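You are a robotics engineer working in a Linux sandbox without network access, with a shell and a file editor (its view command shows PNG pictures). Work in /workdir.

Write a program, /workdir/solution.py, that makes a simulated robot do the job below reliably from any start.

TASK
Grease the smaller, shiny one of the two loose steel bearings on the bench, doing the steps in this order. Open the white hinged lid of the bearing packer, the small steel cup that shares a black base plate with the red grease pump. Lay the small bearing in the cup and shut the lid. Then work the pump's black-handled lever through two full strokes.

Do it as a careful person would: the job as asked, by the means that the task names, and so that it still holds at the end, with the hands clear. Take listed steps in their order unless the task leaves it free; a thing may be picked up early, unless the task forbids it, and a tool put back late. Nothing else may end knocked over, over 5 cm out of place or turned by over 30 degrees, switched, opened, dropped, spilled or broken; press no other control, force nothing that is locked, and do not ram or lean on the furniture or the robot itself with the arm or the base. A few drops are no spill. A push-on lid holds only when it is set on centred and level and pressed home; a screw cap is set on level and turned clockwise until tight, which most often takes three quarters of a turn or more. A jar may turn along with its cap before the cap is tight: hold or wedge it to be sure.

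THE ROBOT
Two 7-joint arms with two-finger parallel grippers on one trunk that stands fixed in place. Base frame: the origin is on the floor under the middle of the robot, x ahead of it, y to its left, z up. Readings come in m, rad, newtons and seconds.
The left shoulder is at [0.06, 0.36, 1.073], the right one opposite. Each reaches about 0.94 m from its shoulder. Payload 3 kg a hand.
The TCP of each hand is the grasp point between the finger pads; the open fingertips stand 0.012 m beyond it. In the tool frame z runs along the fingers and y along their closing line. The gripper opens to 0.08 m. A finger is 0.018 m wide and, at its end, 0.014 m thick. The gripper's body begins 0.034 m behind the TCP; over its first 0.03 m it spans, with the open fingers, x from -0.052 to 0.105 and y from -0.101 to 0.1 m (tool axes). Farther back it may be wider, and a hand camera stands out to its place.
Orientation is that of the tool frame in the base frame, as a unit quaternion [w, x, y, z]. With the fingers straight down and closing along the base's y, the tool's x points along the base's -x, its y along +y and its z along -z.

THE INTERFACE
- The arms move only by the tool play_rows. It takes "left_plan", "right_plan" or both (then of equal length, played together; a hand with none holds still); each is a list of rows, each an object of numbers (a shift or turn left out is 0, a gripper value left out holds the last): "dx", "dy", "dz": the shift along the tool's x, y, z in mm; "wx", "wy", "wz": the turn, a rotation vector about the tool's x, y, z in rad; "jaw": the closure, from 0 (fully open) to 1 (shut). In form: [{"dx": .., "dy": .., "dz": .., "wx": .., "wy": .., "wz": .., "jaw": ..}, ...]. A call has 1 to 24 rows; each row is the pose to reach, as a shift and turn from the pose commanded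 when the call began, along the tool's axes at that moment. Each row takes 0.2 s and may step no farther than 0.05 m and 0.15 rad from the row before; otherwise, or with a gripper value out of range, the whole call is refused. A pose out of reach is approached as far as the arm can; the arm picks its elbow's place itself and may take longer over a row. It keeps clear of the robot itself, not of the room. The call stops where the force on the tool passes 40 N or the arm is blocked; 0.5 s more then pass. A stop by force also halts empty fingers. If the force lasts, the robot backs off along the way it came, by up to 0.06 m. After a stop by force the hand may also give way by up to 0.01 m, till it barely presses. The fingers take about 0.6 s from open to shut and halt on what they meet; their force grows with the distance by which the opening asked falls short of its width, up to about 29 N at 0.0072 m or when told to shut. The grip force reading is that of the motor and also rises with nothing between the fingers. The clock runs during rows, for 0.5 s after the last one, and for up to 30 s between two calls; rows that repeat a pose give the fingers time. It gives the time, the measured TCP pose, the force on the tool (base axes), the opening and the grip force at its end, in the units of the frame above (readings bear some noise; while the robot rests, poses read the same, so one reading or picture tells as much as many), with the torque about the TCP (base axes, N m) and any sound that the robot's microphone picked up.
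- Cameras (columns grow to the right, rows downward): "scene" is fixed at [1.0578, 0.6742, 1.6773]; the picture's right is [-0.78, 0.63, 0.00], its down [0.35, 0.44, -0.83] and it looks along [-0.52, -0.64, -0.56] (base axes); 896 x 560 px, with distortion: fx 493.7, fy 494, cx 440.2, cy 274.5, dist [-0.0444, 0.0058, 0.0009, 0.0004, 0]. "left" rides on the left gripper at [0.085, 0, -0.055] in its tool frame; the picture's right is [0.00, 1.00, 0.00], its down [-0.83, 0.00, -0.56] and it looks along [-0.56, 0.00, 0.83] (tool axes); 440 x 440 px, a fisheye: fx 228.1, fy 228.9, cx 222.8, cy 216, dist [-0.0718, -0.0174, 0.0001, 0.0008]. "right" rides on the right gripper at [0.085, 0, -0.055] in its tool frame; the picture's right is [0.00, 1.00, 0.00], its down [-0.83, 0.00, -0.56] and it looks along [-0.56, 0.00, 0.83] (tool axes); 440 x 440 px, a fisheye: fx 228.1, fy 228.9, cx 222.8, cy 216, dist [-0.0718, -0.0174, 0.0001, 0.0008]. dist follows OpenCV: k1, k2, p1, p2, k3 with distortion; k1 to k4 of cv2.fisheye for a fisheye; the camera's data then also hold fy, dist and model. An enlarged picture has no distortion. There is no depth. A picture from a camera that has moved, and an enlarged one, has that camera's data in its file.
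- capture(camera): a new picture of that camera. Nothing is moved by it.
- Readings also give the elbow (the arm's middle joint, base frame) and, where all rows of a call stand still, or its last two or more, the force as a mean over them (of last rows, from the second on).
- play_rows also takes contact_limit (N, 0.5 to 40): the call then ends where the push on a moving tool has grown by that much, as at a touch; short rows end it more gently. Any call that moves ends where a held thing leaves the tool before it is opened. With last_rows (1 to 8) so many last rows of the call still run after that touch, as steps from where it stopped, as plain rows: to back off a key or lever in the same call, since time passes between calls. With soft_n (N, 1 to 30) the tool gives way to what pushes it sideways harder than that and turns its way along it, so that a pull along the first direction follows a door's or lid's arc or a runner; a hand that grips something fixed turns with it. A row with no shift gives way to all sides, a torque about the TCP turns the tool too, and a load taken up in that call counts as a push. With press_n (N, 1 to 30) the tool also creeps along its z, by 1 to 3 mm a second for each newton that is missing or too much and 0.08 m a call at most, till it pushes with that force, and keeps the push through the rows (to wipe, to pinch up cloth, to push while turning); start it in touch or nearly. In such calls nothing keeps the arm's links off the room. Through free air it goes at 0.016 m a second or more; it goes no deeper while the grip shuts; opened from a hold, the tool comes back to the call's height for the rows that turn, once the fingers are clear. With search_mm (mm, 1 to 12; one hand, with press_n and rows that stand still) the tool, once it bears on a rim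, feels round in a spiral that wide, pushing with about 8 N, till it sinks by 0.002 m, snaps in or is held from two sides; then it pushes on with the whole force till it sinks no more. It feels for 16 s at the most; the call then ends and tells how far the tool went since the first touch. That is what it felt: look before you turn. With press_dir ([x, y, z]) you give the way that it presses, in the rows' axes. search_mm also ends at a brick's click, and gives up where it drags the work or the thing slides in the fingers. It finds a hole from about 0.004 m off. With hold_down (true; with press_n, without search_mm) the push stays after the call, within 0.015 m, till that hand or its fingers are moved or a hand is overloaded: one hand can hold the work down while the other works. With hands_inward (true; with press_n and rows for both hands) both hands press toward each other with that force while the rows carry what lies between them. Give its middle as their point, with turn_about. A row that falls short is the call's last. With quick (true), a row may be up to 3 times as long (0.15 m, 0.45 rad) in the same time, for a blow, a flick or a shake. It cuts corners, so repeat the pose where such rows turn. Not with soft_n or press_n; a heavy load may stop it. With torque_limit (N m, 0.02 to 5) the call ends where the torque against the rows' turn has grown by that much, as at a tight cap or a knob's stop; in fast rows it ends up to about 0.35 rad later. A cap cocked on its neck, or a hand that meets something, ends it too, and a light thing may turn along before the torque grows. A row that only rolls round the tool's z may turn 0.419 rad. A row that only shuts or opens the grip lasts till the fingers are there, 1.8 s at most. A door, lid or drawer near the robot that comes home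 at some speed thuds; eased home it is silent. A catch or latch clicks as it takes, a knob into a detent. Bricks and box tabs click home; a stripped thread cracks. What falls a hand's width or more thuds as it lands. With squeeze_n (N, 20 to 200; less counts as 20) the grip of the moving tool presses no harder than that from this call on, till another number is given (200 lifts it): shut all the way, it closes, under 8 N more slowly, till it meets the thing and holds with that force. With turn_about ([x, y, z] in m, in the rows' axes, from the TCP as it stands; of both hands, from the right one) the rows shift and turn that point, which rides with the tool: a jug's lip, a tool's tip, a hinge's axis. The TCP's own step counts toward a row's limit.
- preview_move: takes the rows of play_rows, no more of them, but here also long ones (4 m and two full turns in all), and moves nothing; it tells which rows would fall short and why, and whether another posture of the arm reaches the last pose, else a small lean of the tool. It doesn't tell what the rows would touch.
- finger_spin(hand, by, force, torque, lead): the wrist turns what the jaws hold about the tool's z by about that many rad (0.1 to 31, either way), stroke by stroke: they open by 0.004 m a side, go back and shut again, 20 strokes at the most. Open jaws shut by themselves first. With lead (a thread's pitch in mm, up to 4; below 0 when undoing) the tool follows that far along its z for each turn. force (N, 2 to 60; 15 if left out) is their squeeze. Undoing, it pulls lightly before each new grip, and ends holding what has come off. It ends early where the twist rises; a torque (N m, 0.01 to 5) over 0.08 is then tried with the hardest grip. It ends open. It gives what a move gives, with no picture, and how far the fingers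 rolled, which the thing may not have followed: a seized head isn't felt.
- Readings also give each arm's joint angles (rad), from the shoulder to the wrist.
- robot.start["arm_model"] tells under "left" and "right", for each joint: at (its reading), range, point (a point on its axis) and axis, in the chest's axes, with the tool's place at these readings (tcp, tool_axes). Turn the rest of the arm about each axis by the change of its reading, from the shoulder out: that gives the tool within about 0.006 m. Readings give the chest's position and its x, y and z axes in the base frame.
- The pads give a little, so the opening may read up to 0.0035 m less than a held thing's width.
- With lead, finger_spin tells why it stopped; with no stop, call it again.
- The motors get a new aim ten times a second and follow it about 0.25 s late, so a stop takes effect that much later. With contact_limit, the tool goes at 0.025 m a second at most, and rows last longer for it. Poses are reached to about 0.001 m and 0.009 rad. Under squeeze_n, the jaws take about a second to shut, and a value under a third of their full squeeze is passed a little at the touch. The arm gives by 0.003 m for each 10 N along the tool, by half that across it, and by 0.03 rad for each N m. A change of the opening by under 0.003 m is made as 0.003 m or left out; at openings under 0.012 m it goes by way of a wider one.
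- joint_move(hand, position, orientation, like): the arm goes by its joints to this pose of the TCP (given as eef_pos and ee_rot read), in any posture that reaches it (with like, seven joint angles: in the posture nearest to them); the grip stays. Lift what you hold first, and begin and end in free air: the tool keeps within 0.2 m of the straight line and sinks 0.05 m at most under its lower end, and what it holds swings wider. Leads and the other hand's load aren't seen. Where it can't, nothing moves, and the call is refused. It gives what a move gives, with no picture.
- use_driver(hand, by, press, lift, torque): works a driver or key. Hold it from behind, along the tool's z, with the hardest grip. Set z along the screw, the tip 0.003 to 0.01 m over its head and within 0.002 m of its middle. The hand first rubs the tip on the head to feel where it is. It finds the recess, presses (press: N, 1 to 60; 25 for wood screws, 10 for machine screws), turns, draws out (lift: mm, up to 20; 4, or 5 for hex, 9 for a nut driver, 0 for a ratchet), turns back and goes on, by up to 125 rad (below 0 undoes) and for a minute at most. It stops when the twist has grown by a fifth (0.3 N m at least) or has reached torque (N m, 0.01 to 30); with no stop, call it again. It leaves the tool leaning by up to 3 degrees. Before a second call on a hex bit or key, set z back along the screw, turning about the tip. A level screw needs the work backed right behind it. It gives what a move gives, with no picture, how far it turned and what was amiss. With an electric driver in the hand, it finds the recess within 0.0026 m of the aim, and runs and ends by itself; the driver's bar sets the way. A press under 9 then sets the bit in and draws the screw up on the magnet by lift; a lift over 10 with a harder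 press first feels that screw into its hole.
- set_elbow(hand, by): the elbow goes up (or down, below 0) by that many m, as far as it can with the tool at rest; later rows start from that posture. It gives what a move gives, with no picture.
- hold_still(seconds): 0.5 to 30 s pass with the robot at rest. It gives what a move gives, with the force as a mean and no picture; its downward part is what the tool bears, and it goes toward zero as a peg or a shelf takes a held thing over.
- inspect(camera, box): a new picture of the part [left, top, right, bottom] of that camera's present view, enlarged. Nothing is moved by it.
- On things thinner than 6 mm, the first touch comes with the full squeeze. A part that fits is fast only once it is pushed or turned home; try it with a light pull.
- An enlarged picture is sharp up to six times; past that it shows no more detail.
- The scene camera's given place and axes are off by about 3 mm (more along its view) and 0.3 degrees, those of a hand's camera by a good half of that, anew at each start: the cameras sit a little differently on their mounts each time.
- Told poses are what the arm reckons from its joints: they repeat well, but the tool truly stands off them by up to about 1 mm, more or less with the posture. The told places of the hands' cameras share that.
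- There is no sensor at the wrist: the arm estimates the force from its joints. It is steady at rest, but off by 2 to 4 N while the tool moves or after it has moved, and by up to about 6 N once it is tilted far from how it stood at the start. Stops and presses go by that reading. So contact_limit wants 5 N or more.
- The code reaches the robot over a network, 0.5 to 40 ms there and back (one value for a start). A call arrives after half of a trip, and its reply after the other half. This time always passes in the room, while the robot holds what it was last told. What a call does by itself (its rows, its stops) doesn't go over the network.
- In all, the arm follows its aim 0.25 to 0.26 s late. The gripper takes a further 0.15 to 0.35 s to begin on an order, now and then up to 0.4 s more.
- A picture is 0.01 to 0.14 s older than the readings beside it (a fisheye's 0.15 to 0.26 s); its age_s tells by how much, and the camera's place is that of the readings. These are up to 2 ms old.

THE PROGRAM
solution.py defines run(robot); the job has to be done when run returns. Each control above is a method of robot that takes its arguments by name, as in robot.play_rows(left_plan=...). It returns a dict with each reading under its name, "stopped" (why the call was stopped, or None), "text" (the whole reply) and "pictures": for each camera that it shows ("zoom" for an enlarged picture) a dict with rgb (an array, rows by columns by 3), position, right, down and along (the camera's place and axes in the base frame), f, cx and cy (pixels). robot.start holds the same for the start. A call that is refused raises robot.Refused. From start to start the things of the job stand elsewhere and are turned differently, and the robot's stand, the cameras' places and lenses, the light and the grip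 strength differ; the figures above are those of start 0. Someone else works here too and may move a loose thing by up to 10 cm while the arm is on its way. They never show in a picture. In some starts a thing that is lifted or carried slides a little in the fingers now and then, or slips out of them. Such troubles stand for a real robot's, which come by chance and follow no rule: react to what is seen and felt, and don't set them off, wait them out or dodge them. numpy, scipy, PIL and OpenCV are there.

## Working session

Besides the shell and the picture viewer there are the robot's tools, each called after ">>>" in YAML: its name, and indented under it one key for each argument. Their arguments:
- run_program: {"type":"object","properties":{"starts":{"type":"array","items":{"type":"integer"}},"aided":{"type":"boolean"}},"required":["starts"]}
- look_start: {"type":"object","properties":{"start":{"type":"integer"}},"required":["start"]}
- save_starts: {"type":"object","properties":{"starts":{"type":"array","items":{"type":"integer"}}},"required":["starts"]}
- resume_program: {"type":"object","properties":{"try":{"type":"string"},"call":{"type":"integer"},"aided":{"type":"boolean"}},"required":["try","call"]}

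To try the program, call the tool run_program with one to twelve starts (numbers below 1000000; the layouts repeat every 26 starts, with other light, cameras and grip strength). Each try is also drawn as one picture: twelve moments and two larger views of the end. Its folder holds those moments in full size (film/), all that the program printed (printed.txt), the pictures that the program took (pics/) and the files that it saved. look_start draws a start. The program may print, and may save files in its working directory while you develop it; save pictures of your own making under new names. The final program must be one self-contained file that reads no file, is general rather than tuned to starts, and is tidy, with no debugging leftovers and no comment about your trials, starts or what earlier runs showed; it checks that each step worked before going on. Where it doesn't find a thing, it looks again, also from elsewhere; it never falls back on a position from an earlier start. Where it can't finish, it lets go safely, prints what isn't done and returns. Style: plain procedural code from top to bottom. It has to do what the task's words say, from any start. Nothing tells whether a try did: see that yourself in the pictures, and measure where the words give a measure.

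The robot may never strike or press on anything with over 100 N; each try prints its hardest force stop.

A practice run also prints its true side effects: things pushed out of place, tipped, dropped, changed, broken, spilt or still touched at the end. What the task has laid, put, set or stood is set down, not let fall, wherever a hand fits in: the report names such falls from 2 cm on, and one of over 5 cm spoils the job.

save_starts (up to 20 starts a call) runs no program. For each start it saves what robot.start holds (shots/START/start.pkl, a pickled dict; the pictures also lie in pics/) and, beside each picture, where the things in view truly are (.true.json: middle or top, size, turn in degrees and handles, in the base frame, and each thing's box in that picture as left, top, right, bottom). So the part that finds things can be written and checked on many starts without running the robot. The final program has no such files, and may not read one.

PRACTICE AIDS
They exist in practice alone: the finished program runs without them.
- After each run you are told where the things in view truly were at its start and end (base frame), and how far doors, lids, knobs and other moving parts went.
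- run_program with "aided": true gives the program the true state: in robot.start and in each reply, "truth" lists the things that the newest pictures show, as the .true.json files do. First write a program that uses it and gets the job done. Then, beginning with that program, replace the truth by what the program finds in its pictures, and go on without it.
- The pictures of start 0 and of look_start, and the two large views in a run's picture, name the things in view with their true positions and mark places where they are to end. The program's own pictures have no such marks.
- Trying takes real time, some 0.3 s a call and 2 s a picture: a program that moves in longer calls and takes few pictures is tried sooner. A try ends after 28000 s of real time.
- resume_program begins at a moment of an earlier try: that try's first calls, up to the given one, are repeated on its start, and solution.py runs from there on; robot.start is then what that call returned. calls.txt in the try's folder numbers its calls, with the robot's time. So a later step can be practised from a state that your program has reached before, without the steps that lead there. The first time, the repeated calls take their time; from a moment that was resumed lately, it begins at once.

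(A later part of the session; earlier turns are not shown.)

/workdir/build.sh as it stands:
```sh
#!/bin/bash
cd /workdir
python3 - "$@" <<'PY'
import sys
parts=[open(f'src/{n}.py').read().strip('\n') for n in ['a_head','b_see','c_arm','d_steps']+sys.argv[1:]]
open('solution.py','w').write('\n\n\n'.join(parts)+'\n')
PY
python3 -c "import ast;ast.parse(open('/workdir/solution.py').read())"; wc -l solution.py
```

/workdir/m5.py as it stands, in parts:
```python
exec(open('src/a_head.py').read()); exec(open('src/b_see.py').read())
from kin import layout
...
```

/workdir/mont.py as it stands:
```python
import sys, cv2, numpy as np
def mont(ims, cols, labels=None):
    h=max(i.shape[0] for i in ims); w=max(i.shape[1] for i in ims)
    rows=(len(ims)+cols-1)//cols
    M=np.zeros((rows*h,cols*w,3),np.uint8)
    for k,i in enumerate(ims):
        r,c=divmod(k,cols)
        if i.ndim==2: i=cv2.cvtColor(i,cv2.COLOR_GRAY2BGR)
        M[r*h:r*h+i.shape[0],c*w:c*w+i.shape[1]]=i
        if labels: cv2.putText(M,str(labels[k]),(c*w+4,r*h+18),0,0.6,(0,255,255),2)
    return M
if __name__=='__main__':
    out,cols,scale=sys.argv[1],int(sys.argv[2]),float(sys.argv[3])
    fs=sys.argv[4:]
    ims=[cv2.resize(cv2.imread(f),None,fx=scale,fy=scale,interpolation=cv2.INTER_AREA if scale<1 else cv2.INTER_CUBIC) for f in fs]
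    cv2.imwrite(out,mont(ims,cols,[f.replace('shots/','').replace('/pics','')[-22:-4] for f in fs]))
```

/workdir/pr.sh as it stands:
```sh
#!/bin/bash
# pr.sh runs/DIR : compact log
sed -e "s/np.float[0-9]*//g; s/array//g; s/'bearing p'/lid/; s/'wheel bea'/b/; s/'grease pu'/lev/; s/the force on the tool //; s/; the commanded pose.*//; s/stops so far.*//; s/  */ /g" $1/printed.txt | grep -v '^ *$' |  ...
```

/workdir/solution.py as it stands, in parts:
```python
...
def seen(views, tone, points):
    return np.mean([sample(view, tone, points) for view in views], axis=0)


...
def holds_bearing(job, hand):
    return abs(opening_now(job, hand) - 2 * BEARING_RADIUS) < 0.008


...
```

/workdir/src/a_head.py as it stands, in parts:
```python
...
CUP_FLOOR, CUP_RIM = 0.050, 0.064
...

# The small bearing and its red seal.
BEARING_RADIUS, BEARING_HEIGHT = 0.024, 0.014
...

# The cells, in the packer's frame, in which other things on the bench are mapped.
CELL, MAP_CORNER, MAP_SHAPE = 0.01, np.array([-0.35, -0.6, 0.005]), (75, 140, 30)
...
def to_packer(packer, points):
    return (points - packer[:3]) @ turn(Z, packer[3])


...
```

```bash
cd /workdir && ./pr.sh runs/017_start47 | tail -36 | cut -c1-150;  ./pr.sh runs/017_start0 | tail -32 | cut -c1-150
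```

```text
 #78 t=110.7 play l n=6 p=[-0.1004 0.0062 0.11 ] F=[0.7, 2.0, -1.0] w=0.0519 g=0.1 
 #80 capture left {lid: -0.0, b: ([0.851, 0.021, 0.957], 0), lev: -0.0}
look [0.0s]: [ 85.7 -1.3 -54.5]
lid_angle [0.1s]: 0.0
choose_path [0.1s]: ('right', 6, ([ 0.34, 0.5 , 0.06, 0.95, -0.06, 1.61, 0.39]), (0.04))
 #81 t=116.2 join l dj=0.06 p=[-0.3751 0.2049 0.503 ] F=[0.0, 0.7, -0.8] w=0.0519 g=0.1 
 #82 t=117.4 play r n=1 p=[-0.4323 -0.2668 0.5402] F=[0.8, 0.3, -0.6] w=0.0601 g=0.0 
 #83 t=119.5 join r dj=0.02 p=[-0.1372 -0.1292 0.3401] F=[0.6, 0.0, -0.7] w=0.0601 g=0.1 
 #84 t=123.0 play r n=15 p=[-0.1325 -0.1307 0.2808] F=[-0.5, 0.3, 0.5] w=0.0601 g=0.0 
 #85 t=124.5 play r n=1 p=[-0.1324 -0.1295 0.2805] F=[1.2, 1.4, 0.3] w=0.0203 g=38.1 
 #86 t=128.3 play r n=16 p=[-0.149 -0.1296 0.2092] F=[1.8, 0.8, 16.2] w=0.0203 g=38.1 
 #87 t=129.6 play r n=4 p=[-0.1491 -0.1295 0.2069] F=[0.7, 1.0, 17.5] w=0.0203 g=37.8 
 #88 t=130.9 play r n=4 p=[-0.1491 -0.1295 0.2038] F=[2.8, 1.0, 17.2] w=0.0203 g=37.9 
 #89 t=132.4 play r n=4 p=[-0.149 -0.1295 0.2012] F=[1.3, 1.7, 18.3] w=0.0203 g=38.3 
 #90 t=133.7 play r n=4 p=[-0.1489 -0.1294 0.1989] F=[-2.0, 1.3, 17.5] w=0.0203 g=37.9 
 #91 t=135.1 play r n=4 p=[-0.1488 -0.1297 0.1964] F=[0.0, 1.5, 16.9] w=0.0203 g=38.5 
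 #92 t=136.4 play r n=4 p=[-0.1489 -0.1297 0.1942] F=[-0.4, -0.1, 16.3] w=0.0203 g=38.4 
 #93 t=137.7 play r n=4 p=[-0.1484 -0.1296 0.192 ] F=[-0.5, 0.3, 17.3] w=0.0203 g=37.4 heard: thud
 #94 t=139.1 play r n=4 p=[-0.1484 -0.1295 0.1901] F=[-0.3, 1.0, 16.6] w=0.0203 g=38.4 
 #95 t=140.0 play r n=4 p=[-0.1486 -0.1297 0.1942] F=[2.2, -1.0, 10.0] w=0.0203 g=38.2 stopped in row 2 (right hand): passed its limit at 40 N (the re
 #96 t=143.8 play r n=16 p=[-0.1329 -0.1296 0.2801] F=[1.0, 0.4, 3.2] w=0.0203 g=38.1 
stroke [0.1s]: True
 #97 t=147.5 play r n=16 p=[-0.1495 -0.1298 0.2034] F=[-1.0, 0.0, 15.9] w=0.0203 g=37.8 
 #98 t=148.8 play r n=4 p=[-0.1496 -0.1296 0.2013] F=[-0.8, -1.3, 15.0] w=0.0203 g=38.3 
 #99 t=150.2 play r n=4 p=[-0.1491 -0.1296 0.1985] F=[0.7, -0.5, 15.6] w=0.0203 g=38.2 
 #100 t=151.5 play r n=4 p=[-0.1491 -0.1295 0.1962] F=[0.2, 1.9, 16.4] w=0.0203 g=38.2 
 #101 t=152.8 play r n=4 p=[-0.149 -0.1296 0.1937] F=[0.4, 1.8, 16.6] w=0.0203 g=38.5 heard: thud 
 #102 t=154.2 play r n=4 p=[-0.149 -0.1295 0.1913] F=[-1.8, -2.0, 16.8] w=0.0203 g=37.9 
 #103 t=155.5 play r n=4 p=[-0.1488 -0.1295 0.1892] F=[-4.0, -1.8, 16.6] w=0.0203 g=37.3 
 #104 t=156.8 play r n=4 p=[-0.1487 -0.1295 0.189 ] F=[-1.3, -1.6, 22.0] w=0.0203 g=37.9 
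 #105 t=160.6 play r n=16 p=[-0.1335 -0.1295 0.2802] F=[-0.2, 0.5, 2.5] w=0.0203 g=37.8 
stroke [0.1s]: True
 #106 t=162.3 play r n=1 p=[-0.1335 -0.1295 0.2802] F=[0.8, 0.9, -2.6] w=0.0601 g=0.1 
 #107 t=164.3 play r n=7 p=[-0.1396 -0.1296 0.3363] F=[0.1, 1.0, -1.5] w=0.0601 g=0.1 
The bearing is greased.
 #108 t=166.3 join r dj=0.02 p=[-0.4323 -0.2674 0.5399] F=[0.9, 1.2, -1.7] w=0.0601 g=0.1 
 #79 t=121.8 join l dj=0.00 p=[-0.3669 0.0969 0.5038] F=[0.1, 0.6, 0.9] w=0.052 g=0.0 
 #80 t=123.0 play r n=1 p=[-0.4029 -0.2199 0.504 ] F=[0.1, 0.7, -1.2] w=0.06 g=0.1 
 #81 t=125.0 join r dj=0.03 p=[-0.1372 -0.1305 0.3404] F=[0.0, -0.1, -0.2] w=0.06 g=0.2 
 #82 t=128.5 play r n=15 p=[-0.1322 -0.1301 0.2809] F=[-0.2, -0.4, 0.3] w=0.06 g=0.0 
 #83 t=130.1 play r n=1 p=[-0.1325 -0.129 0.2807] F=[1.1, 2.9, -1.2] w=0.0202 g=29.5 
 #84 t=133.8 play r n=16 p=[-0.1488 -0.1288 0.2083] F=[3.0, 1.3, 15.3] w=0.0202 g=28.5 
 #85 t=135.1 play r n=4 p=[-0.1489 -0.1287 0.2058] F=[3.4, 1.7, 15.1] w=0.0202 g=28.8 
 #86 t=136.5 play r n=4 p=[-0.1487 -0.1286 0.204 ] F=[3.4, 3.1, 15.3] w=0.0202 g=28.8 
 #87 t=137.8 play r n=4 p=[-0.1485 -0.1287 0.201 ] F=[2.7, 1.8, 16.7] w=0.0202 g=29.6 
 #88 t=139.2 play r n=4 p=[-0.1486 -0.1287 0.1986] F=[2.5, 2.8, 15.4] w=0.0202 g=28.9 
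 #89 t=140.5 play r n=4 p=[-0.1485 -0.1286 0.1969] F=[3.7, 2.9, 15.8] w=0.0202 g=28.9 
 #90 t=141.9 play r n=4 p=[-0.1483 -0.1287 0.1944] F=[-3.0, 1.0, 17.2] w=0.0202 g=28.5 heard: thud
 #91 t=143.2 play r n=4 p=[-0.1483 -0.1288 0.1919] F=[-0.6, 1.5, 18.3] w=0.0202 g=29.2 
 #92 t=144.5 play r n=4 p=[-0.1482 -0.1287 0.1897] F=[0.5, 1.5, 19.4] w=0.0202 g=28.6 
 #93 t=145.9 play r n=4 p=[-0.1482 -0.1287 0.1897] F=[1.8, 0.5, 24.5] w=0.0202 g=29.2 
 #94 t=149.8 play r n=17 p=[-0.133 -0.1288 0.2807] F=[-6.7, 1.6, -2.2] w=0.0202 g=28.7 
stroke [0.1s]: True
 #95 t=153.6 play r n=16 p=[-0.1493 -0.1288 0.2078] F=[2.1, 1.7, 14.8] w=0.0202 g=29.0 
 #96 t=154.9 play r n=4 p=[-0.1493 -0.1289 0.2058] F=[1.4, 0.2, 16.1] w=0.0202 g=29.1 
 #97 t=156.3 play r n=4 p=[-0.1494 -0.1287 0.2037] F=[-2.1, 1.2, 16.0] w=0.0202 g=29.3 
 #98 t=157.6 play r n=4 p=[-0.1492 -0.1289 0.2004] F=[0.2, 1.0, 14.9] w=0.0202 g=28.7 
 #99 t=159.0 play r n=4 p=[-0.1491 -0.1287 0.1989] F=[0.2, 0.8, 15.1] w=0.0202 g=28.9 
 #100 t=160.3 play r n=4 p=[-0.1492 -0.1287 0.1965] F=[-1.8, 1.2, 15.3] w=0.0202 g=29.0 
 #101 t=161.7 play r n=4 p=[-0.1491 -0.1286 0.1937] F=[0.0, 2.2, 16.5] w=0.0202 g=29.6 heard: thud
 #102 t=163.0 play r n=4 p=[-0.1487 -0.1285 0.1919] F=[-0.4, 0.6, 16.5] w=0.0202 g=28.8 
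 #103 t=164.5 play r n=4 p=[-0.1489 -0.1287 0.1957] F=[-0.2, 0.7, 12.1] w=0.0202 g=29.1 stopped in row 4 (right hand): passed its limit at 40 N (the r
 #104 t=168.3 play r n=16 p=[-0.1337 -0.129 0.2799] F=[0.0, 3.6, 4.1] w=0.0202 g=29.3 
stroke [0.1s]: True
 #105 t=170.3 play r n=1 p=[-0.1335 -0.1289 0.2808] F=[-1.6, 1.0, -1.8] w=0.0602 g=0.1 
 #106 t=172.2 play r n=7 p=[-0.1404 -0.1302 0.3353] F=[1.6, 1.6, -1.9] w=0.0602 g=0.1 
The bearing is greased.
 #107 t=174.1 join r dj=0.01 p=[-0.4029 -0.2203 0.5037] F=[1.4, 0.8, -1.4] w=0.0602 g=0.1 
```

```bash
cd /workdir && grep -l -i "left the\|slip" runs/*/printed.txt | head -30; for f in $(grep -l -i "left the\|slip" runs/*/printed.txt); do echo $f; grep -i -B2 -A3 "left the\|slip" $f | cut -c1-230 | head -8; done 2>/dev/null | head -90
```

```text
runs/013_start23/printed.txt
runs/014_start2/printed.txt
runs/015_start13/printed.txt
runs/015_start16/printed.txt
runs/016_start23/printed.txt
runs/016_start36/printed.txt
runs/016_start38/printed.txt
runs/016_start49/printed.txt
runs/013_start23/printed.txt
  #16 t=21.4 play r n=3 p=[-0.0543 -0.0003  0.0768] F=[-1.0, 0.4, 0.6] w=0.052 g=0.0  
  #17 t=22.5 play r n=1 p=[-0.0543 -0.0001  0.077 ] F=[-0.4, 0.4, 1.0] w=0.0302 g=21.8  
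  #18 t=26.6 play r n=24 p=[0.0161 0.0002 0.1669] F=[0.8, 2.7, -0.5] w=0.0 g=17.3 stopped in row 18 (right hand): the held thing left the tool; the commanded pose is now the measured one 
  #19 t=27.7 play r n=1 p=[0.0163 0.0001 0.1668] F=[0.5, 2.3, -1.4] w=0.0521 g=0.1  
  #20 t=29.4 play r n=6 p=[0.0009 0.0069 0.224 ] F=[1.1, 0.2, -1.7] w=0.0521 g=0.0  
  #22 capture right {'bearing p': 81.0, 'wheel bea': ([0.771, -0.377, 0.907], 0), 'grease pu': -0.0}
runs/014_start2/printed.txt
  #46 t=61.7 play l n=1 p=[-0.0079  0.2113  0.0179] F=[-2.4, 0.4, -0.6] w=0.047 g=44.9  
pick_bearing [0.1s]: True
  #47 t=62.9 play l n=24 p=[-0.0089  0.2106  0.0905] F=[-0.5, -0.1, 1.0] w=0.0094 g=0.1 stopped in row 4 (left hand): the held thing left the tool; the commanded pose is now the measured one 
  #48 t=64.9 play l n=2 p=[-0.0082  0.2105  0.1254] F=[-1.2, 0.0, -1.3] w=0.0 g=34.6  
  #50 capture left {'bearing p': 105.0, 'wheel bea': ([0.793, 0.279, 0.907], 0), 'grease pu': -0.0}
find_bearing [0.0s]: (None, 0.0)
runs/015_start13/printed.txt
  #47 t=65.7 play l n=1 p=[-0.0163  0.1893  0.018 ] F=[-1.1, 1.6, -0.1] w=0.0461 g=41.4  
pick_bearing [0.1s]: True
  #48 t=66.9 play l n=16 p=[-0.0174  0.1879  0.0911] F=[0.0, 1.3, 0.0] w=0.0259 g=0.1 stopped in row 4 (left hand): the held thing left the tool; the commanded pose is now the measured one 
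  #49 t=68.8 play l n=2 p=[-0.0172  0.1876  0.1258] F=[-0.5, 2.3, -1.1] w=0.0 g=30.6  
  #51 capture left {'bearing p': 105.0, 'wheel bea': ([0.785, 0.307, 0.907], 0), 'grease pu': -0.0}
find_bearing [0.0s]: (None, 0.0)
runs/015_start16/printed.txt
  #45 t=62.2 play l n=1 p=[0.0564 0.1217 0.0169] F=[1.7, -0.2, 2.2] w=0.0475 g=26.9  
pick_bearing [0.1s]: True
  #46 t=63.6 play l n=17 p=[0.0602 0.1183 0.0882] F=[1.5, -1.0, -0.4] w=0.0018 g=0.0 stopped in row 4 (left hand): the held thing left the tool; the commanded pose is now the measured one 
  #47 t=65.5 play l n=2 p=[0.06   0.1179 0.1235] F=[1.5, 1.0, 1.0] w=0.0 g=18.3  
  #49 capture left {'bearing p': 105.0, 'wheel bea': ([0.863, 0.189, 0.907], 0), 'grease pu': -0.0}
find_bearing [0.0s]: (None, 0.0)
runs/016_start23/printed.txt
  #16 t=21.4 play r n=3 p=[-0.0554  0.0003  0.0775] F=[-0.5, 0.9, 0.7] w=0.052 g=0.1  
  #17 t=23.0 play r n=1 p=[-0.0553  0.0004  0.0772] F=[-0.3, 0.8, 0.2] w=0.0301 g=21.8  
  #18 t=27.2 play r n=24 p=[0.0198 0.0002 0.1671] F=[0.3, 1.1, -0.2] w=0.0 g=16.8 stopped in row 19 (right hand): the held thing left the tool; the commanded pose is now the measured one 
  #19 t=28.4 play r n=1 p=[ 0.0199 -0.0001  0.1673] F=[0.4, 1.1, -0.4] w=0.0521 g=0.0  
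  #20 t=30.1 play r n=6 p=[0.0038 0.007  0.2248] F=[-0.2, 0.4, -1.5] w=0.0521 g=0.1  
  #22 capture right {'bearing p': 82.9, 'wheel bea': ([0.771, -0.377, 0.907], 0), 'grease pu': -0.0}
runs/016_start36/printed.txt
  #66 t=90.3 play l n=3 p=[0.0722 0.0003 0.1646] F=[3.2, -1.0, 0.8] w=0.0524 g=0.0  
  #67 t=92.4 play l n=1 p=[0.0721 0.0002 0.1646] F=[3.6, -0.9, 0.3] w=0.03 g=17.9  
  #68 t=95.9 play l n=24 p=[-0.0244 -0.0008  0.1425] F=[3.1, -0.5, -0.3] w=0.0252 g=0.1 stopped in row 16 (left hand): the held thing left the tool; the commanded pose is now the measured one 
  #69 t=97.4 play l n=1 p=[-0.0244 -0.0008  0.1425] F=[2.6, -0.4, -0.1] w=0.052 g=0.1  heard: thud
  #70 t=99.1 play l n=6 p=[-0.0669  0.0026  0.1853] F=[4.3, -0.4, -0.6] w=0.052 g=0.0  
  #72 capture left {'bearing p': -0.0, 'wheel bea': ([0.853, 0.071, 0.957], 0), 'grease pu': -0.0}
runs/016_start38/printed.txt
  #81 t=108.7 play l n=3 p=[0.0718 0.0009 0.1644] F=[-0.3, -2.8, -0.8] w=0.0518 g=0.0  
  #82 t=110.4 play l n=1 p=[ 0.0716 -0.0005  0.1644] F=[-0.9, -4.0, 0.0] w=0.0302 g=17.8  
  #83 t=114.5 play l n=24 p=[-0.0298  0.0002  0.1373] F=[0.3, -2.2, 0.3] w=0.0089 g=0.1 stopped in row 17 (left hand): the held thing left the tool; the commanded pose is now the measured one heard: thud
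  #84 t=115.8 play l n=1 p=[-0.0299  0.0008  0.1374] F=[0.9, -2.6, 0.5] w=0.0522 g=0.0  
  #85 t=117.5 play l n=6 p=[-0.0772  0.0068  0.1738] F=[0.3, -2.5, 0.3] w=0.0522 g=0.1  
  #87 capture left {'bearing p': -0.0, 'wheel bea': ([0.851, 0.02, 0.957], 0), 'grease pu': -0.0}
runs/016_start49/printed.txt
  #15 t=20.4 play r n=3 p=[-0.055  -0.0003  0.0767] F=[-0.4, 0.2, -0.2] w=0.0519 g=0.1  
  #16 t=22.0 play r n=1 p=[-0.0549 -0.      0.0768] F=[-0.4, 0.8, -0.1] w=0.03 g=18.4  
  #17 t=26.2 play r n=24 p=[0.0181 0.0004 0.1664] F=[-1.0, 1.9, 0.8] w=0.0109 g=0.1 stopped in row 19 (right hand): the held thing left the tool; the commanded pose is now the measured one 
  #18 t=27.5 play r n=1 p=[0.0183 0.0005 0.1667] F=[-0.6, 1.1, 1.1] w=0.0523 g=0.0  
  #19 t=29.3 play r n=6 p=[0.003  0.0071 0.2239] F=[0.3, -0.5, 1.0] w=0.0523 g=0.0  
  #21 capture right {'bearing p': 82.0, 'wheel bea': ([0.771, -0.377, 0.907], 0), 'grease pu': -0.0}
```

```bash
cd /workdir && cat sm.py; cat src/x1.py; cat off.py; ls; ls shots | tr '\n' ' '
```

```text
import sys,re,glob,numpy as np
for d in sorted(sum((glob.glob(f'runs/{a}_start*') for a in sys.argv[1:]),[]),key=lambda d:(d[:8],int(d.split('start')[1]))):
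    t=open(d+'/printed.txt').read(); t=re.sub(r'np\.float\d+|array|[()\[\]\']','',t); t=re.sub(r' +',' ',t)
    L=[l.strip() for l in t.split('\n') if l.strip()]
    out=[]
    fp=[l for l in L if l.startswith('fit_packer')]
    if fp and 'err' in fp[-1]: out.append('pk'+fp[-1].split('mm/deg,')[1].replace(' ',''))
    out.append('m='+','.join(f"{l.split(':')[1].split(',')[0].strip()[0]}{float(l.split(',')[-1])*1000:.0f}" for l in L if l.startswith('choose_path')))
    out.append('lid='+','.join(l.split(':')[1].strip() for l in L if l.startswith('lid_angle')))
    for l in L:
        if l.startswith('plan_carry'):
            m=re.search(r': (\w+), margin, (\S+), lean, (\S+), yaws, (\S+), (\S+),',l); out.append(f"carry({m[1][0]} m{float(m[2])*1000:.0f} l{m[3]} y{m[4]}>{m[5]})")
        if l.startswith(('pick_bearing','bearing_in_cup','stroke')): out.append(l[:4]+l.split(':')[1].strip()[0])
        if l.startswith(('find_bearing','fit_bearing')) and ': None' in l: out.append(l[:3]+'None'+l.split(',')[-1].strip())
    F=[(np.linalg.norm([float(x) for x in m[2].split(',')]),m[1]) for l in L for m in [re.search(r'^#(\d+).* F=(.*?) w=',l)] if m]
    out.append('Fmax %.0f#%s'%max(F))
    J=[(np.linalg.norm([float(x) for x in m[2].split(',')]),m[1]) for l in L for m in [re.search(r'^#(\d+).* join .* F=(.*?) w=',l)] if m]
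    out.append('Fj %.0f'%max(J)[0])
    DJ=[(float(m[2]),m[1]) for l in L for m in [re.search(r'^#(\d+).* dj=(\S+)',l)] if m]; out.append('dj %.2f#%s'%max(DJ))
    b=[l for l in L if 'capture' in l and 'wheel bea' in l]
    if b and fp:
        m=re.search(r'wheel bea: (\S+), (\S+), (\S+), (\S+?)[,}]',b[-1]); out.append(f'b={m[1]},{m[2]},{m[3]},{m[4]}')
    L=[re.sub(r' stops so far.*','',l) for l in L]; out+= [re.sub(r' p=.* g=\S+','',l)[:90] for l in L if re.search(r'REFUSED|Stopped|Traceback|Error|not back',l) or (re.search(r' g=\S+ \S',l) and not re.search(r' g=\S+ heard: thud$',l))]
    out.append('OK' if 'The bearing is greased.' in L else 'FAIL')
    print(d[5:],' '.join(out))
def _run(robot):
    job = SimpleNamespace(robot=robot, now=robot.start, packer=np.array([0.799,0.1183,0.902,0]), lid=0.0); _JOB.append(job)
    job.aim = {hand: pose_now(job, hand) for hand in HANDS}
    hand='right'
    tool=tool_axes(np.pi, np.radians(-10))
    def held(pushed, depth=0.023):
        t=turn(Y,-pushed)@tool
        return to_base(job.packer,on_lever(0.185,pushed))+depth*t[:,2], t
    for lean in (10,28):
        tool=tool_axes(np.pi, np.radians(-lean))
        move(job,hand,*held(0,-0.04))
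        move(job,hand,*held(0,0.008))
        for d in (0.012,0.016,0.019,0.022,0.025,0.028):
            move(job,hand,*held(0,d)); robot.capture(camera='scene')
        move(job,hand,*held(0,0.021))
        set_opening(job,hand,0.0)
        robot.capture(camera='right')
        pic=robot.capture(camera='scene')['pictures']['scene']; u,v=project(read_picture(pic),held(0)[0])
        robot.inspect(camera='scene',box=[int(u-96),int(v-70),int(u+96),int(v+50)])
        play(job,hand,[held(a) for a in np.radians(np.linspace(0,25,10))])
        for a in range(27,37):
            ok=play(job,hand,[held(np.radians(a))]); robot.capture(camera='scene')
            if not ok or np.linalg.norm(force_now(job,hand))>30: break
        play(job,hand,[held(x) for x in np.radians(np.linspace(a,0,10))]); robot.capture(camera='scene')
        set_opening(job,hand,0.06)
        move(job,hand,*held(0,-0.04))
import glob, time, sys, re, pickle
for _n in ['a_head','b_see','c_arm','d_steps']: exec(open(f'/workdir/src/{_n}.py').read())
from cam import load
from kin import layout
from mont import mont
np.set_printoptions(precision=3,suppress=True,linewidth=220)
def pics(run):
    fs=sorted(glob.glob(run+'/pics/*.png')); return fs
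def view_of(f):
    v=read_picture(load(f)); v.file=f; return v
def mkjob(i):
    s,T=layout(i%26)
    job=SimpleNamespace(now=s,arms={h:read_arm(s,h) for h in HANDS},lid=0.0,clutter=np.ones(MAP_SHAPE),hand='right' if i%26==23 else 'left')
    job.packer=np.array([*T['packer cup']['top'][:2],0.9,np.radians(T['packer cup']['yaw']+90)])
    return job,T
def why(job,hand,joints,opening,lid,fingers=True):
    m,r=arm_balls(job.arms[hand],joints[None],opening); P=to_packer(job.packer,m[0])
    cl=ndimage.map_coordinates(job.clutter,(P-MAP_CORNER).T/CELL,order=1,cval=1.0)-r; pk=packer_distance(P,lid)-r; k0=0 if fingers else 6
    a=k0+pk[k0:].argmin(); b=cl.argmin(); arm=job.arms[hand]
    sp=np.minimum(joints-arm.limits[0],arm.limits[1]-joints)
    return f'packer {pk[a]:.3f} ball {a}/{len(r)} at {P[a]} | clutter {cl[b]:.3f} ball {b} at {P[b]} | spare j{sp.argmin()} {sp.min():.2f} reach {WRIST_REACH-np.linalg.norm(forward(arm,joints[None])[2][0,4]-arm.points[0]):.3f}'
def hmap(D,pts=(),k=5):
    im=cv2.resize(cv2.applyColorMap(np.uint8((D<0).sum(2)*12).clip(0,255),cv2.COLORMAP_TURBO),None,fx=k,fy=k,interpolation=0)
    for q in [0*Z,*pts]:
        c=((q-MAP_CORNER)/CELL+0.5)*k; cv2.circle(im,(int(c[1]),int(c[0])),int(2.4*k),(255,255,255),1)
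    return im
build.sh
cam.py
ex1.py
ex2.py
ex3.py
ex4.py
ex5.py
kin.py
lib.py
lidstat.py
m1.py
m2.py
m3.py
m4.py
m5.py
mont.py
off.py
pics
pr.sh
runs
shots
sm.py
solution.py
src
start0
t1.py
t10.py
t11.py
t12.py
t2.py
t3.py
t4.py
t5.py
t6.py
t7.py
t8.py
t9.py
t_coarse.py
t_plan.py
tab.py
view
0 1 10 11 12 13 14 15 16 17 18 19 2 20 21 22 23 24 25 3 4 5 6 7 8 9 
```

```bash
cd /workdir && python3 - <<'PY'
p='src/a_head.py'; s=open(p).read()
a=s.index('# The small bearing and its red seal.'); b=s.index('# The cells, in the packer')
new='''# The small bearing and its red seal, and the least contrasts at which they count as seen.
BEARING_RADIUS, BEARING_HEIGHT = 0.024, 0.014
SEAL_INNER, SEAL_MIDDLE, SEAL_OUTER = 0.0135, 0.0163, 0.0191
BEARING_SEEN, SEAL_SEEN = 0.1, 0.04

# The hand, in the tool frame. PAD_EDGE is the border of a finger's dark pad, seen by its camera.
FULL_OPENING, FINGER_TIP, FINGER_HALF_WIDTH, PAD_MIDDLE, PALM = 0.08, 0.012, 0.009, 0.0037, -0.034
CAMERA_PLACE, CAMERA_VIEW = np.array([0.085, 0.0, -0.055]), np.array([-0.56, 0.0, 0.83])
PAD_EDGE = np.array([[0.0086, 0.0093, 0.0119], [0.0086, 0.0091, -0.0045], [-0.0083, 0.0086, -0.0045]])

# Balls (x, y, z, radius) that stand in for the hand's shape, and the wrist's reach from the shoulder.
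FINGER_BALLS = np.array([(0, side * y, z, r) for side in (-1, 1) for y, z, r in
                         ((0.007, 0.003, 0.010), (0.011, -0.012, 0.011), (0.016, -0.026, 0.012))])
HAND_BALLS = np.array(
    [(x, y, -0.046, 0.012) for x in (-0.012, 0.012) for y in np.linspace(-0.09, 0.09, 11)]
    + [(0, y, -0.074, 0.03) for y in np.linspace(-0.076, 0.076, 7)]
    + [(-0.038, y, z, 0.016) for y in (-0.009, 0.009) for z in (-0.048, -0.07)]
    + [(0.094, 0, -0.068, 0.022), (0.062, 0, -0.09, 0.014)]
    + [(0, 0, z, 0.055) for z in (-0.135, -0.19, -0.235)]
    + [(0.045, 0.045, -0.135, 0.03), (-0.045, -0.045, -0.135, 0.03)])
WRIST_REACH = 0.719

# How the job is done.
STROKES, ATTEMPTS = 2, 3
TAB_OPENING, PICK_OPENING, DROP_OPENING, HANDLE_OPENING = 0.052, 0.072, 0.056, 0.06
LID_PUSH = 9.0                  # newtons, against the lid's stop
GRIP_DEPTH = 0.011              # of the fingertips under the bearing's top
HOVER, OVER_CUP = 0.075, 0.035  # the carrying heights over the grip and over the release
PAIRS = 40                      # of grips and releases between which a way is sought

# Sidesteps that the bearing may take on its way to the cup, in the packer's frame.
DETOURS = np.array([(0, 0, 0), (-0.05, 0, 0), (-0.1, 0, 0.02), (0, 0.05, 0.02), (0, 0, 0.04),
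                    (0, 0, 0.1)])

# Places for a hand's camera, each with the point that it looks at, in the packer's frame.
LOOKOUTS = (((-0.06, 0.20, 0.30), (0, 0.10, 0)), ((0.02, 0.05, 0.28), (0, -0.02, 0)),
            ((-0.14, 0.04, 0.24), (0, -0.02, 0)))
CUP_LOOKOUT = ((-0.04, 0.04, 0.24), (0, 0, CUP_RIM))

'''
open(p,'w').write(s[:a]+new+s[b:])
PY
./build.sh; awk 'length>105{print FILENAME": "FNR": "length": "$0}' src/[a-d]_*.py; python3 -m pyflakes solution.py 2>&1 | head
cat > src/y_drop.py <<'EOF'
_play = play; _DROP = [1]
def play(job, hand, way, *a, **k):
    if len(way) == 13 and _DROP[0] and holds_bearing(job, hand) and job.now[hand + '_grip_force'] > 5:
        _DROP[0] -= 1
        n = int(np.random.default_rng(int(job.robot.start['pictures']['scene']['rgb'].sum())).integers(5, 13))
        _play(job, hand, way[:n]); print('DROPPING at', n, to_packer(job.packer, way[n - 1][0]))
        _play(job, hand, [job.aim[hand]], opening=0.06); _play(job, hand, [job.aim[hand]], opening=0.0)
        return False
    return _play(job, hand, way, *a, **k)
EOF
./build.sh z_dev y_drop
```

```text
984 solution.py
src/b_see.py: 72: 106:         pad, finger = (sample(view, "light", place + (side - shifts[:, None]) @ tool.T) for side in sides)
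src/b_see.py: 147: 115:                     for view in views for box, weight in ((LID - [0 * Z, [0.0007] * 3], 1.4), (TAB, 0.6))], axis=0)
src/b_see.py: 153: 107:         plate = np.mean([outline_contrast(view, "warm", packers, PLATE, spread) for view in views], axis=0)
src/b_see.py: 192: 109:     floor = np.select([off_cup < 0.01, off_cup < CUP[1, 0], on_plate], [CUP_FLOOR, CUP_RIM, 2 * PLATE[1, 2]])
src/b_see.py: 212: 107:         return np.mean([seal_contrast(view, rows[:, :3], radii, rows[:, 3:]) for view in views], (0, 1, 3))
src/d_steps.py: 21: 109:     hand, _, posture, margin = choose_path(job, [(eye - tools @ CAMERA_PLACE, tools, job.lid)], FULL_OPENING,
src/d_steps.py: 90: 109:     before, after = ((places - 0.05 * tools[..., 2], tools, lid) for places, _, lid in (stops[0], stops[-1]))
src/d_steps.py: 92: 110:     hand, best, posture, margin = choose_path(job, [before, *stops, after], TAB_OPENING, costs, fingers=False)
src/d_steps.py: 335: 110:     stops += [(*handle_pose(job.packer, yaws, leans, share * LEVER_STROKE), job.lid) for share in (0, 0.5, 1)]
src/d_steps.py: 344: 109:         while strokes < STROKES and holds_handle(job, hand) and stroke(job, hand, (yaws[best], leans[best])):
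python3.13: No module named pyflakes
1057 solution.py
```

>>> run_program:
  starts: [2,3,5,7,8,9,14,17,19,21]
  aided: true

```text
start 2: the program ran to its end; ended at 224 s after 155 calls; force stops 0; side effects: none; picture: runs/018_start2/film.png
truly, at the start (base frame, m): bearing packer lid middle [0.797, 0.07, 0.974], turned to -0.0 degrees (shut 0.0, open 105.0); wheel bearing middle [0.793, 0.28, 0.907], turned 163.0 degrees; packer cup top [0.8, 0.07, 0.95], turned -90.0 degrees; grease pump lever middle [0.703, -0.06, 1.172], turned to -0.0 degrees (shut 0.0, open 30.0)
truly, at the end (base frame, m): bearing packer lid middle [0.797, 0.07, 0.974], turned to -0.0 degrees (shut 0.0, open 105.0); packer cup top [0.8, 0.07, 0.95], turned -90.0 degrees; grease pump lever middle [0.703, -0.06, 1.172], turned to -0.0 degrees (shut 0.0, open 30.0)
truly, parts that move: bearing packer lid turns from 0 (shut) to 105 (open) degrees: -0 at the start, -0 to 105 on the way, -0 at the end; grease pump lever turns from 0 (shut) to 30 (open) degrees: -0 at the start, -0 to 30 on the way, -0 at the end; bearing heater switch turns from 0 (shut) to 50 (open) degrees: -0 at the start, -0 to -0 on the way, -0 at the end; plug drawer slides from 0 (shut) to 312 (open) mm: 0 at the start, 0 to 0 on the way, 0 at the end; spray bottle trigger turns from 0 (shut) to 20 (open) degrees: -0 at the start, -0 to -0 on the way, -0 at the end; tire pump handle slides from 0 (shut) to 150 (open) mm: -0 at the start, -0 to -0 on the way, -0 at the end; exhaust fan switch turns from 0 (shut) to 50 (open) degrees: -0 at the start, -0 to -0 on the way, -0 at the end

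start 3: the program ran to its end; ended at 201 s after 147 calls; force stops 0; side effects: none; picture: runs/018_start3/film.png
truly, at the start (base frame, m): bearing packer lid middle [0.747, 0.02, 0.974], turned to -0.0 degrees (shut 0.0, open 105.0); wheel bearing middle [0.779, 0.182, 0.907], turned 87.0 degrees; packer cup top [0.75, 0.02, 0.95], turned -90.0 degrees; grease pump lever middle [0.653, -0.11, 1.172], turned to -0.0 degrees (shut 0.0, open 30.0); fuel bottle cap middle [0.69, -0.39, 1.089], turned -90.0 degrees
truly, at the end (base frame, m): bearing packer lid middle [0.747, 0.02, 0.974], turned to -0.0 degrees (shut 0.0, open 105.0); packer cup top [0.75, 0.02, 0.95], turned -90.0 degrees; grease pump lever middle [0.653, -0.11, 1.172], turned to -0.0 degrees (shut 0.0, open 30.0); fuel bottle cap middle [0.69, -0.39, 1.089], turned -90.0 degrees
truly, parts that move: bearing packer lid turns from 0 (shut) to 105 (open) degrees: -0 at the start, -0 to 105 on the way, -0 at the end; grease pump lever turns from 0 (shut) to 30 (open) degrees: -0 at the start, -0 to 30 on the way, -0 at the end; bearing heater switch turns from 0 (shut) to 50 (open) degrees: -0 at the start, -0 to -0 on the way, -0 at the end; plug drawer slides from 0 (shut) to 312 (open) mm: 0 at the start, 0 to 0 on the way, 0 at the end; spray bottle trigger turns from 0 (shut) to 20 (open) degrees: -0 at the start, -0 to -0 on the way, -0 at the end; tire pump handle slides from 0 (shut) to 150 (open) mm: -0 at the start, -0 to -0 on the way, -0 at the end; exhaust fan switch turns from 0 (shut) to 50 (open) degrees: -0 at the start, -0 to -0 on the way, -0 at the end

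start 5: the program ran to its end; ended at 219 s after 169 calls; force stops 0; side effects: wheel bearing was let fall 3 cm into its place; picture: runs/018_start5/film.png
truly, at the start (base frame, m): bearing packer lid middle [0.847, 0.12, 0.974], turned to -0.0 degrees (shut 0.0, open 105.0); wheel bearing middle [0.678, 0.093, 0.907], turned 61.0 degrees; packer cup top [0.85, 0.12, 0.95], turned -90.0 degrees; grease pump lever middle [0.753, -0.01, 1.172], turned to -0.0 degrees (shut 0.0, open 30.0)
truly, at the end (base frame, m): bearing packer lid middle [0.848, 0.12, 0.981], turned to 8.6 degrees (shut 0.0, open 105.0); packer cup top [0.85, 0.12, 0.95], turned -90.0 degrees; grease pump lever middle [0.753, -0.01, 1.172], turned to -0.0 degrees (shut 0.0, open 30.0)
truly, parts that move: bearing packer lid turns from 0 (shut) to 105 (open) degrees: -0 at the start, -0 to 105 on the way, 8.6 at the end; grease pump lever turns from 0 (shut) to 30 (open) degrees: -0 at the start, -0 to -0 on the way, -0 at the end; bearing heater switch turns from 0 (shut) to 50 (open) degrees: -0 at the start, -0 to -0 on the way, -0 at the end; plug drawer slides from 0 (shut) to 312 (open) mm: 0 at the start, 0 to 0 on the way, 0 at the end; spray bottle trigger turns from 0 (shut) to 20 (open) degrees: -0 at the start, -0 to -0 on the way, -0 at the end

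start 7: the program ran to its end; ended at 205 s after 141 calls; force stops 1, the hardest at 40 N; side effects: none; picture: runs/018_start7/film.png
truly, at the start (base frame, m): bearing packer lid middle [0.747, 0.07, 0.974], turned to -0.0 degrees (shut 0.0, open 105.0); wheel bearing middle [0.623, 0.102, 0.907], turned -102.0 degrees; packer cup top [0.75, 0.07, 0.95], turned -90.0 degrees; grease pump lever middle [0.653, -0.06, 1.172], turned to -0.0 degrees (shut 0.0, open 30.0); fuel bottle cap middle [0.69, -0.34, 1.089], turned -90.0 degrees
truly, at the end (base frame, m): bearing packer lid middle [0.747, 0.07, 0.974], turned to -0.0 degrees (shut 0.0, open 105.0); packer cup top [0.75, 0.07, 0.95], turned -90.0 degrees; grease pump lever middle [0.653, -0.06, 1.172], turned to -0.0 degrees (shut 0.0, open 30.0); fuel bottle cap middle [0.69, -0.34, 1.089], turned -90.0 degrees
truly, parts that move: bearing packer lid turns from 0 (shut) to 105 (open) degrees: -0 at the start, -0 to 105 on the way, -0 at the end; grease pump lever turns from 0 (shut) to 30 (open) degrees: -0 at the start, -0 to 30 on the way, -0 at the end; bearing heater switch turns from 0 (shut) to 50 (open) degrees: -0 at the start, -0 to -0 on the way, -0 at the end; plug drawer slides from 0 (shut) to 312 (open) mm: 0 at the start, 0 to 0 on the way, 0 at the end; spray bottle trigger turns from 0 (shut) to 20 (open) degrees: -0 at the start, -0 to -0 on the way, -0 at the end; tire pump handle slides from 0 (shut) to 150 (open) mm: -0 at the start, -0 to -0 on the way, -0 at the end; exhaust fan switch turns from 0 (shut) to 50 (open) degrees: -0 at the start, -0 to -0 on the way, -0 at the end

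start 8: the program ran to its end; ended at 184 s after 130 calls; force stops 0; side effects: none; picture: runs/018_start8/film.png
truly, at the start (base frame, m): bearing packer lid middle [0.747, 0.02, 0.974], turned to -0.0 degrees (shut 0.0, open 105.0); wheel bearing middle [0.722, 0.203, 0.907], turned 15.0 degrees; packer cup top [0.75, 0.02, 0.95], turned -90.0 degrees; grease pump lever middle [0.653, -0.11, 1.172], turned to -0.0 degrees (shut 0.0, open 30.0)
truly, at the end (base frame, m): bearing packer lid middle [0.747, 0.02, 0.974], turned to -0.0 degrees (shut 0.0, open 105.0); packer cup top [0.75, 0.02, 0.95], turned -90.0 degrees; grease pump lever middle [0.653, -0.11, 1.172], turned to -0.0 degrees (shut 0.0, open 30.0)
truly, parts that move: bearing packer lid turns from 0 (shut) to 105 (open) degrees: -0 at the start, -0 to 105 on the way, -0 at the end; grease pump lever turns from 0 (shut) to 30 (open) degrees: -0 at the start, -0 to 30 on the way, -0 at the end; bearing heater switch turns from 0 (shut) to 50 (open) degrees: -0 at the start, -0 to -0 on the way, -0 at the end; plug drawer slides from 0 (shut) to 312 (open) mm: 0 at the start, 0 to 0 on the way, 0 at the end; spray bottle trigger turns from 0 (shut) to 20 (open) degrees: -0 at the start, -0 to -0 on the way, -0 at the end; tire pump handle slides from 0 (shut) to 150 (open) mm: -0 at the start, -0 to -0 on the way, -0 at the end; exhaust fan switch turns from 0 (shut) to 50 (open) degrees: -0 at the start, -0 to -0 on the way, -0 at the end

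start 9: the program ran to its end; ended at 198 s after 144 calls; force stops 0; side effects: wheel bearing was let fall 3 cm into its place; picture: runs/018_start9/film.png
truly, at the start (base frame, m): bearing packer lid middle [0.747, 0.07, 0.974], turned to -0.0 degrees (shut 0.0, open 105.0); wheel bearing middle [0.817, 0.242, 0.907], turned 9.0 degrees; packer cup top [0.75, 0.07, 0.95], turned -90.0 degrees; grease pump lever middle [0.653, -0.06, 1.172], turned to -0.0 degrees (shut 0.0, open 30.0)
truly, at the end (base frame, m): bearing packer lid middle [0.747, 0.07, 0.974], turned to -0.0 degrees (shut 0.0, open 105.0); packer cup top [0.75, 0.07, 0.95], turned -90.0 degrees; grease pump lever middle [0.653, -0.06, 1.172], turned to -0.0 degrees (shut 0.0, open 30.0)
truly, parts that move: bearing packer lid turns from 0 (shut) to 105 (open) degrees: -0 at the start, -0 to 105 on the way, -0 at the end; grease pump lever turns from 0 (shut) to 30 (open) degrees: -0 at the start, -0 to 30 on the way, -0 at the end; bearing heater switch turns from 0 (shut) to 50 (open) degrees: -0 at the start, -0 to -0 on the way, -0 at the end; plug drawer slides from 0 (shut) to 312 (open) mm: 0 at the start, 0 to 0 on the way, 0 at the end; spray bottle trigger turns from 0 (shut) to 20 (open) degrees: -0 at the start, -0 to -0 on the way, -0 at the end; tire pump handle slides from 0 (shut) to 150 (open) mm: -0 at the start, -0 to -0 on the way, -0 at the end; exhaust fan switch turns from 0 (shut) to 50 (open) degrees: -0 at the start, -0 to -0 on the way, -0 at the end

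start 14: the program ran to its end; ended at 187 s after 130 calls; force stops 0; side effects: none; picture: runs/018_start14/film.png
truly, at the start (base frame, m): bearing packer lid middle [0.747, 0.12, 0.974], turned to -0.0 degrees (shut 0.0, open 105.0); wheel bearing middle [0.612, 0.238, 0.907], turned 19.0 degrees; packer cup top [0.75, 0.12, 0.95], turned -90.0 degrees; grease pump lever middle [0.653, -0.01, 1.172], turned to -0.0 degrees (shut 0.0, open 30.0)
truly, at the end (base frame, m): bearing packer lid middle [0.747, 0.12, 0.974], turned to -0.0 degrees (shut 0.0, open 105.0); packer cup top [0.75, 0.12, 0.95], turned -90.0 degrees; grease pump lever middle [0.653, -0.01, 1.172], turned to -0.0 degrees (shut 0.0, open 30.0)
truly, parts that move: bearing packer lid turns from 0 (shut) to 105 (open) degrees: -0 at the start, -0 to 105 on the way, -0 at the end; grease pump lever turns from 0 (shut) to 30 (open) degrees: -0 at the start, -0 to 30 on the way, -0 at the end; bearing heater switch turns from 0 (shut) to 50 (open) degrees: -0 at the start, -0 to -0 on the way, -0 at the end; plug drawer slides from 0 (shut) to 312 (open) mm: 0 at the start, 0 to 0 on the way, 0 at the end; spray bottle trigger turns from 0 (shut) to 20 (open) degrees: -0 at the start, -0 to -0 on the way, -0 at the end; tire pump handle slides from 0 (shut) to 150 (open) mm: -0 at the start, -0 to -0 on the way, -0 at the end; exhaust fan switch turns from 0 (shut) to 50 (open) degrees: -0 at the start, -0 to -0 on the way, -0 at the end

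start 17: the program ran to its end; ended at 230 s after 170 calls; force stops 0; side effects: none; picture: runs/018_start17/film.png
truly, at the start (base frame, m): bearing packer lid middle [0.797, 0.07, 0.974], turned to -0.0 degrees (shut 0.0, open 105.0); wheel bearing middle [0.704, 0.272, 0.907], turned -81.0 degrees; packer cup top [0.8, 0.07, 0.95], turned -90.0 degrees; grease pump lever middle [0.703, -0.06, 1.172], turned to -0.0 degrees (shut 0.0, open 30.0)
truly, at the end (base frame, m): bearing packer lid middle [0.797, 0.07, 0.974], turned to -0.0 degrees (shut 0.0, open 105.0); packer cup top [0.8, 0.07, 0.95], turned -90.0 degrees; grease pump lever middle [0.703, -0.06, 1.172], turned to -0.0 degrees (shut 0.0, open 30.0)
truly, parts that move: bearing packer lid turns from 0 (shut) to 105 (open) degrees: -0 at the start, -0 to 105 on the way, -0 at the end; grease pump lever turns from 0 (shut) to 30 (open) degrees: -0 at the start, -0 to 30 on the way, -0 at the end; bearing heater switch turns from 0 (shut) to 50 (open) degrees: -0 at the start, -0 to -0 on the way, -0 at the end; plug drawer slides from 0 (shut) to 312 (open) mm: 0 at the start, 0 to 0 on the way, 0 at the end; spray bottle trigger turns from 0 (shut) to 20 (open) degrees: -0 at the start, -0 to -0 on the way, -0 at the end; tire pump handle slides from 0 (shut) to 150 (open) mm: -0 at the start, -0 to -0 on the way, -0 at the end; exhaust fan switch turns from 0 (shut) to 50 (open) degrees: -0 at the start, -0 to -0 on the way, -0 at the end

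start 19: the program ran to its end; ended at 212 s after 151 calls; force stops 0; side effects: none; picture: runs/018_start19/film.png
truly, at the start (base frame, m): bearing packer lid middle [0.797, 0.07, 0.974], turned to -0.0 degrees (shut 0.0, open 105.0); wheel bearing middle [0.755, 0.266, 0.907], turned -92.0 degrees; packer cup top [0.8, 0.07, 0.95], turned -90.0 degrees; grease pump lever middle [0.703, -0.06, 1.172], turned to -0.0 degrees (shut 0.0, open 30.0)
truly, at the end (base frame, m): bearing packer lid middle [0.797, 0.07, 0.974], turned to -0.0 degrees (shut 0.0, open 105.0); packer cup top [0.8, 0.07, 0.95], turned -90.0 degrees; grease pump lever middle [0.703, -0.06, 1.172], turned to -0.0 degrees (shut 0.0, open 30.0)
truly, parts that move: bearing packer lid turns from 0 (shut) to 105 (open) degrees: -0 at the start, -0 to 105 on the way, -0 at the end; grease pump lever turns from 0 (shut) to 30 (open) degrees: -0 at the start, -0 to 30 on the way, -0 at the end; bearing heater switch turns from 0 (shut) to 50 (open) degrees: -0 at the start, -0 to -0 on the way, -0 at the end; plug drawer slides from 0 (shut) to 312 (open) mm: 0 at the start, 0 to 0 on the way, 0 at the end; spray bottle trigger turns from 0 (shut) to 20 (open) degrees: -0 at the start, -0 to -0 on the way, -0 at the end; tire pump handle slides from 0 (shut) to 150 (open) mm: -0 at the start, -0 to -0 on the way, -0 at the end; exhaust fan switch turns from 0 (shut) to 50 (open) degrees: -0 at the start, -0 to -0 on the way, -0 at the end

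start 21: the program ran to its end; ended at 203 s after 143 calls; force stops 0; side effects: wheel bearing was let fall 3 cm into its place; picture: runs/018_start21/film.png
truly, at the start (base frame, m): bearing packer lid middle [0.847, 0.02, 0.974], turned to -0.0 degrees (shut 0.0, open 105.0); wheel bearing middle [0.741, -0.039, 0.907], turned 12.0 degrees; packer cup top [0.85, 0.02, 0.95], turned -90.0 degrees; grease pump lever middle [0.753, -0.11, 1.172], turned to -0.0 degrees (shut 0.0, open 30.0)
truly, at the end (base frame, m): bearing packer lid middle [0.848, 0.02, 0.981], turned to 8.8 degrees (shut 0.0, open 105.0); packer cup top [0.85, 0.02, 0.95], turned -90.0 degrees; grease pump lever middle [0.753, -0.11, 1.172], turned to -0.0 degrees (shut 0.0, open 30.0)
truly, parts that move: bearing packer lid turns from 0 (shut) to 105 (open) degrees: -0 at the start, -0 to 105 on the way, 8.8 at the end; grease pump lever turns from 0 (shut) to 30 (open) degrees: -0 at the start, -0 to -0 on the way, -0 at the end; bearing heater switch turns from 0 (shut) to 50 (open) degrees: -0 at the start, -0 to -0 on the way, -0 at the end; plug drawer slides from 0 (shut) to 312 (open) mm: 0 at the start, 0 to 0 on the way, 0 at the end; spray bottle trigger turns from 0 (shut) to 20 (open) degrees: -0 at the start, -0 to -0 on the way, -0 at the end; tire pump handle slides from 0 (shut) to 150 (open) mm: -0 at the start, -0 to -0 on the way, -0 at the end; filter drawer slides from 0 (shut) to 312 (open) mm: 0 at the start, 0 to 0 on the way, 0 at the end
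```

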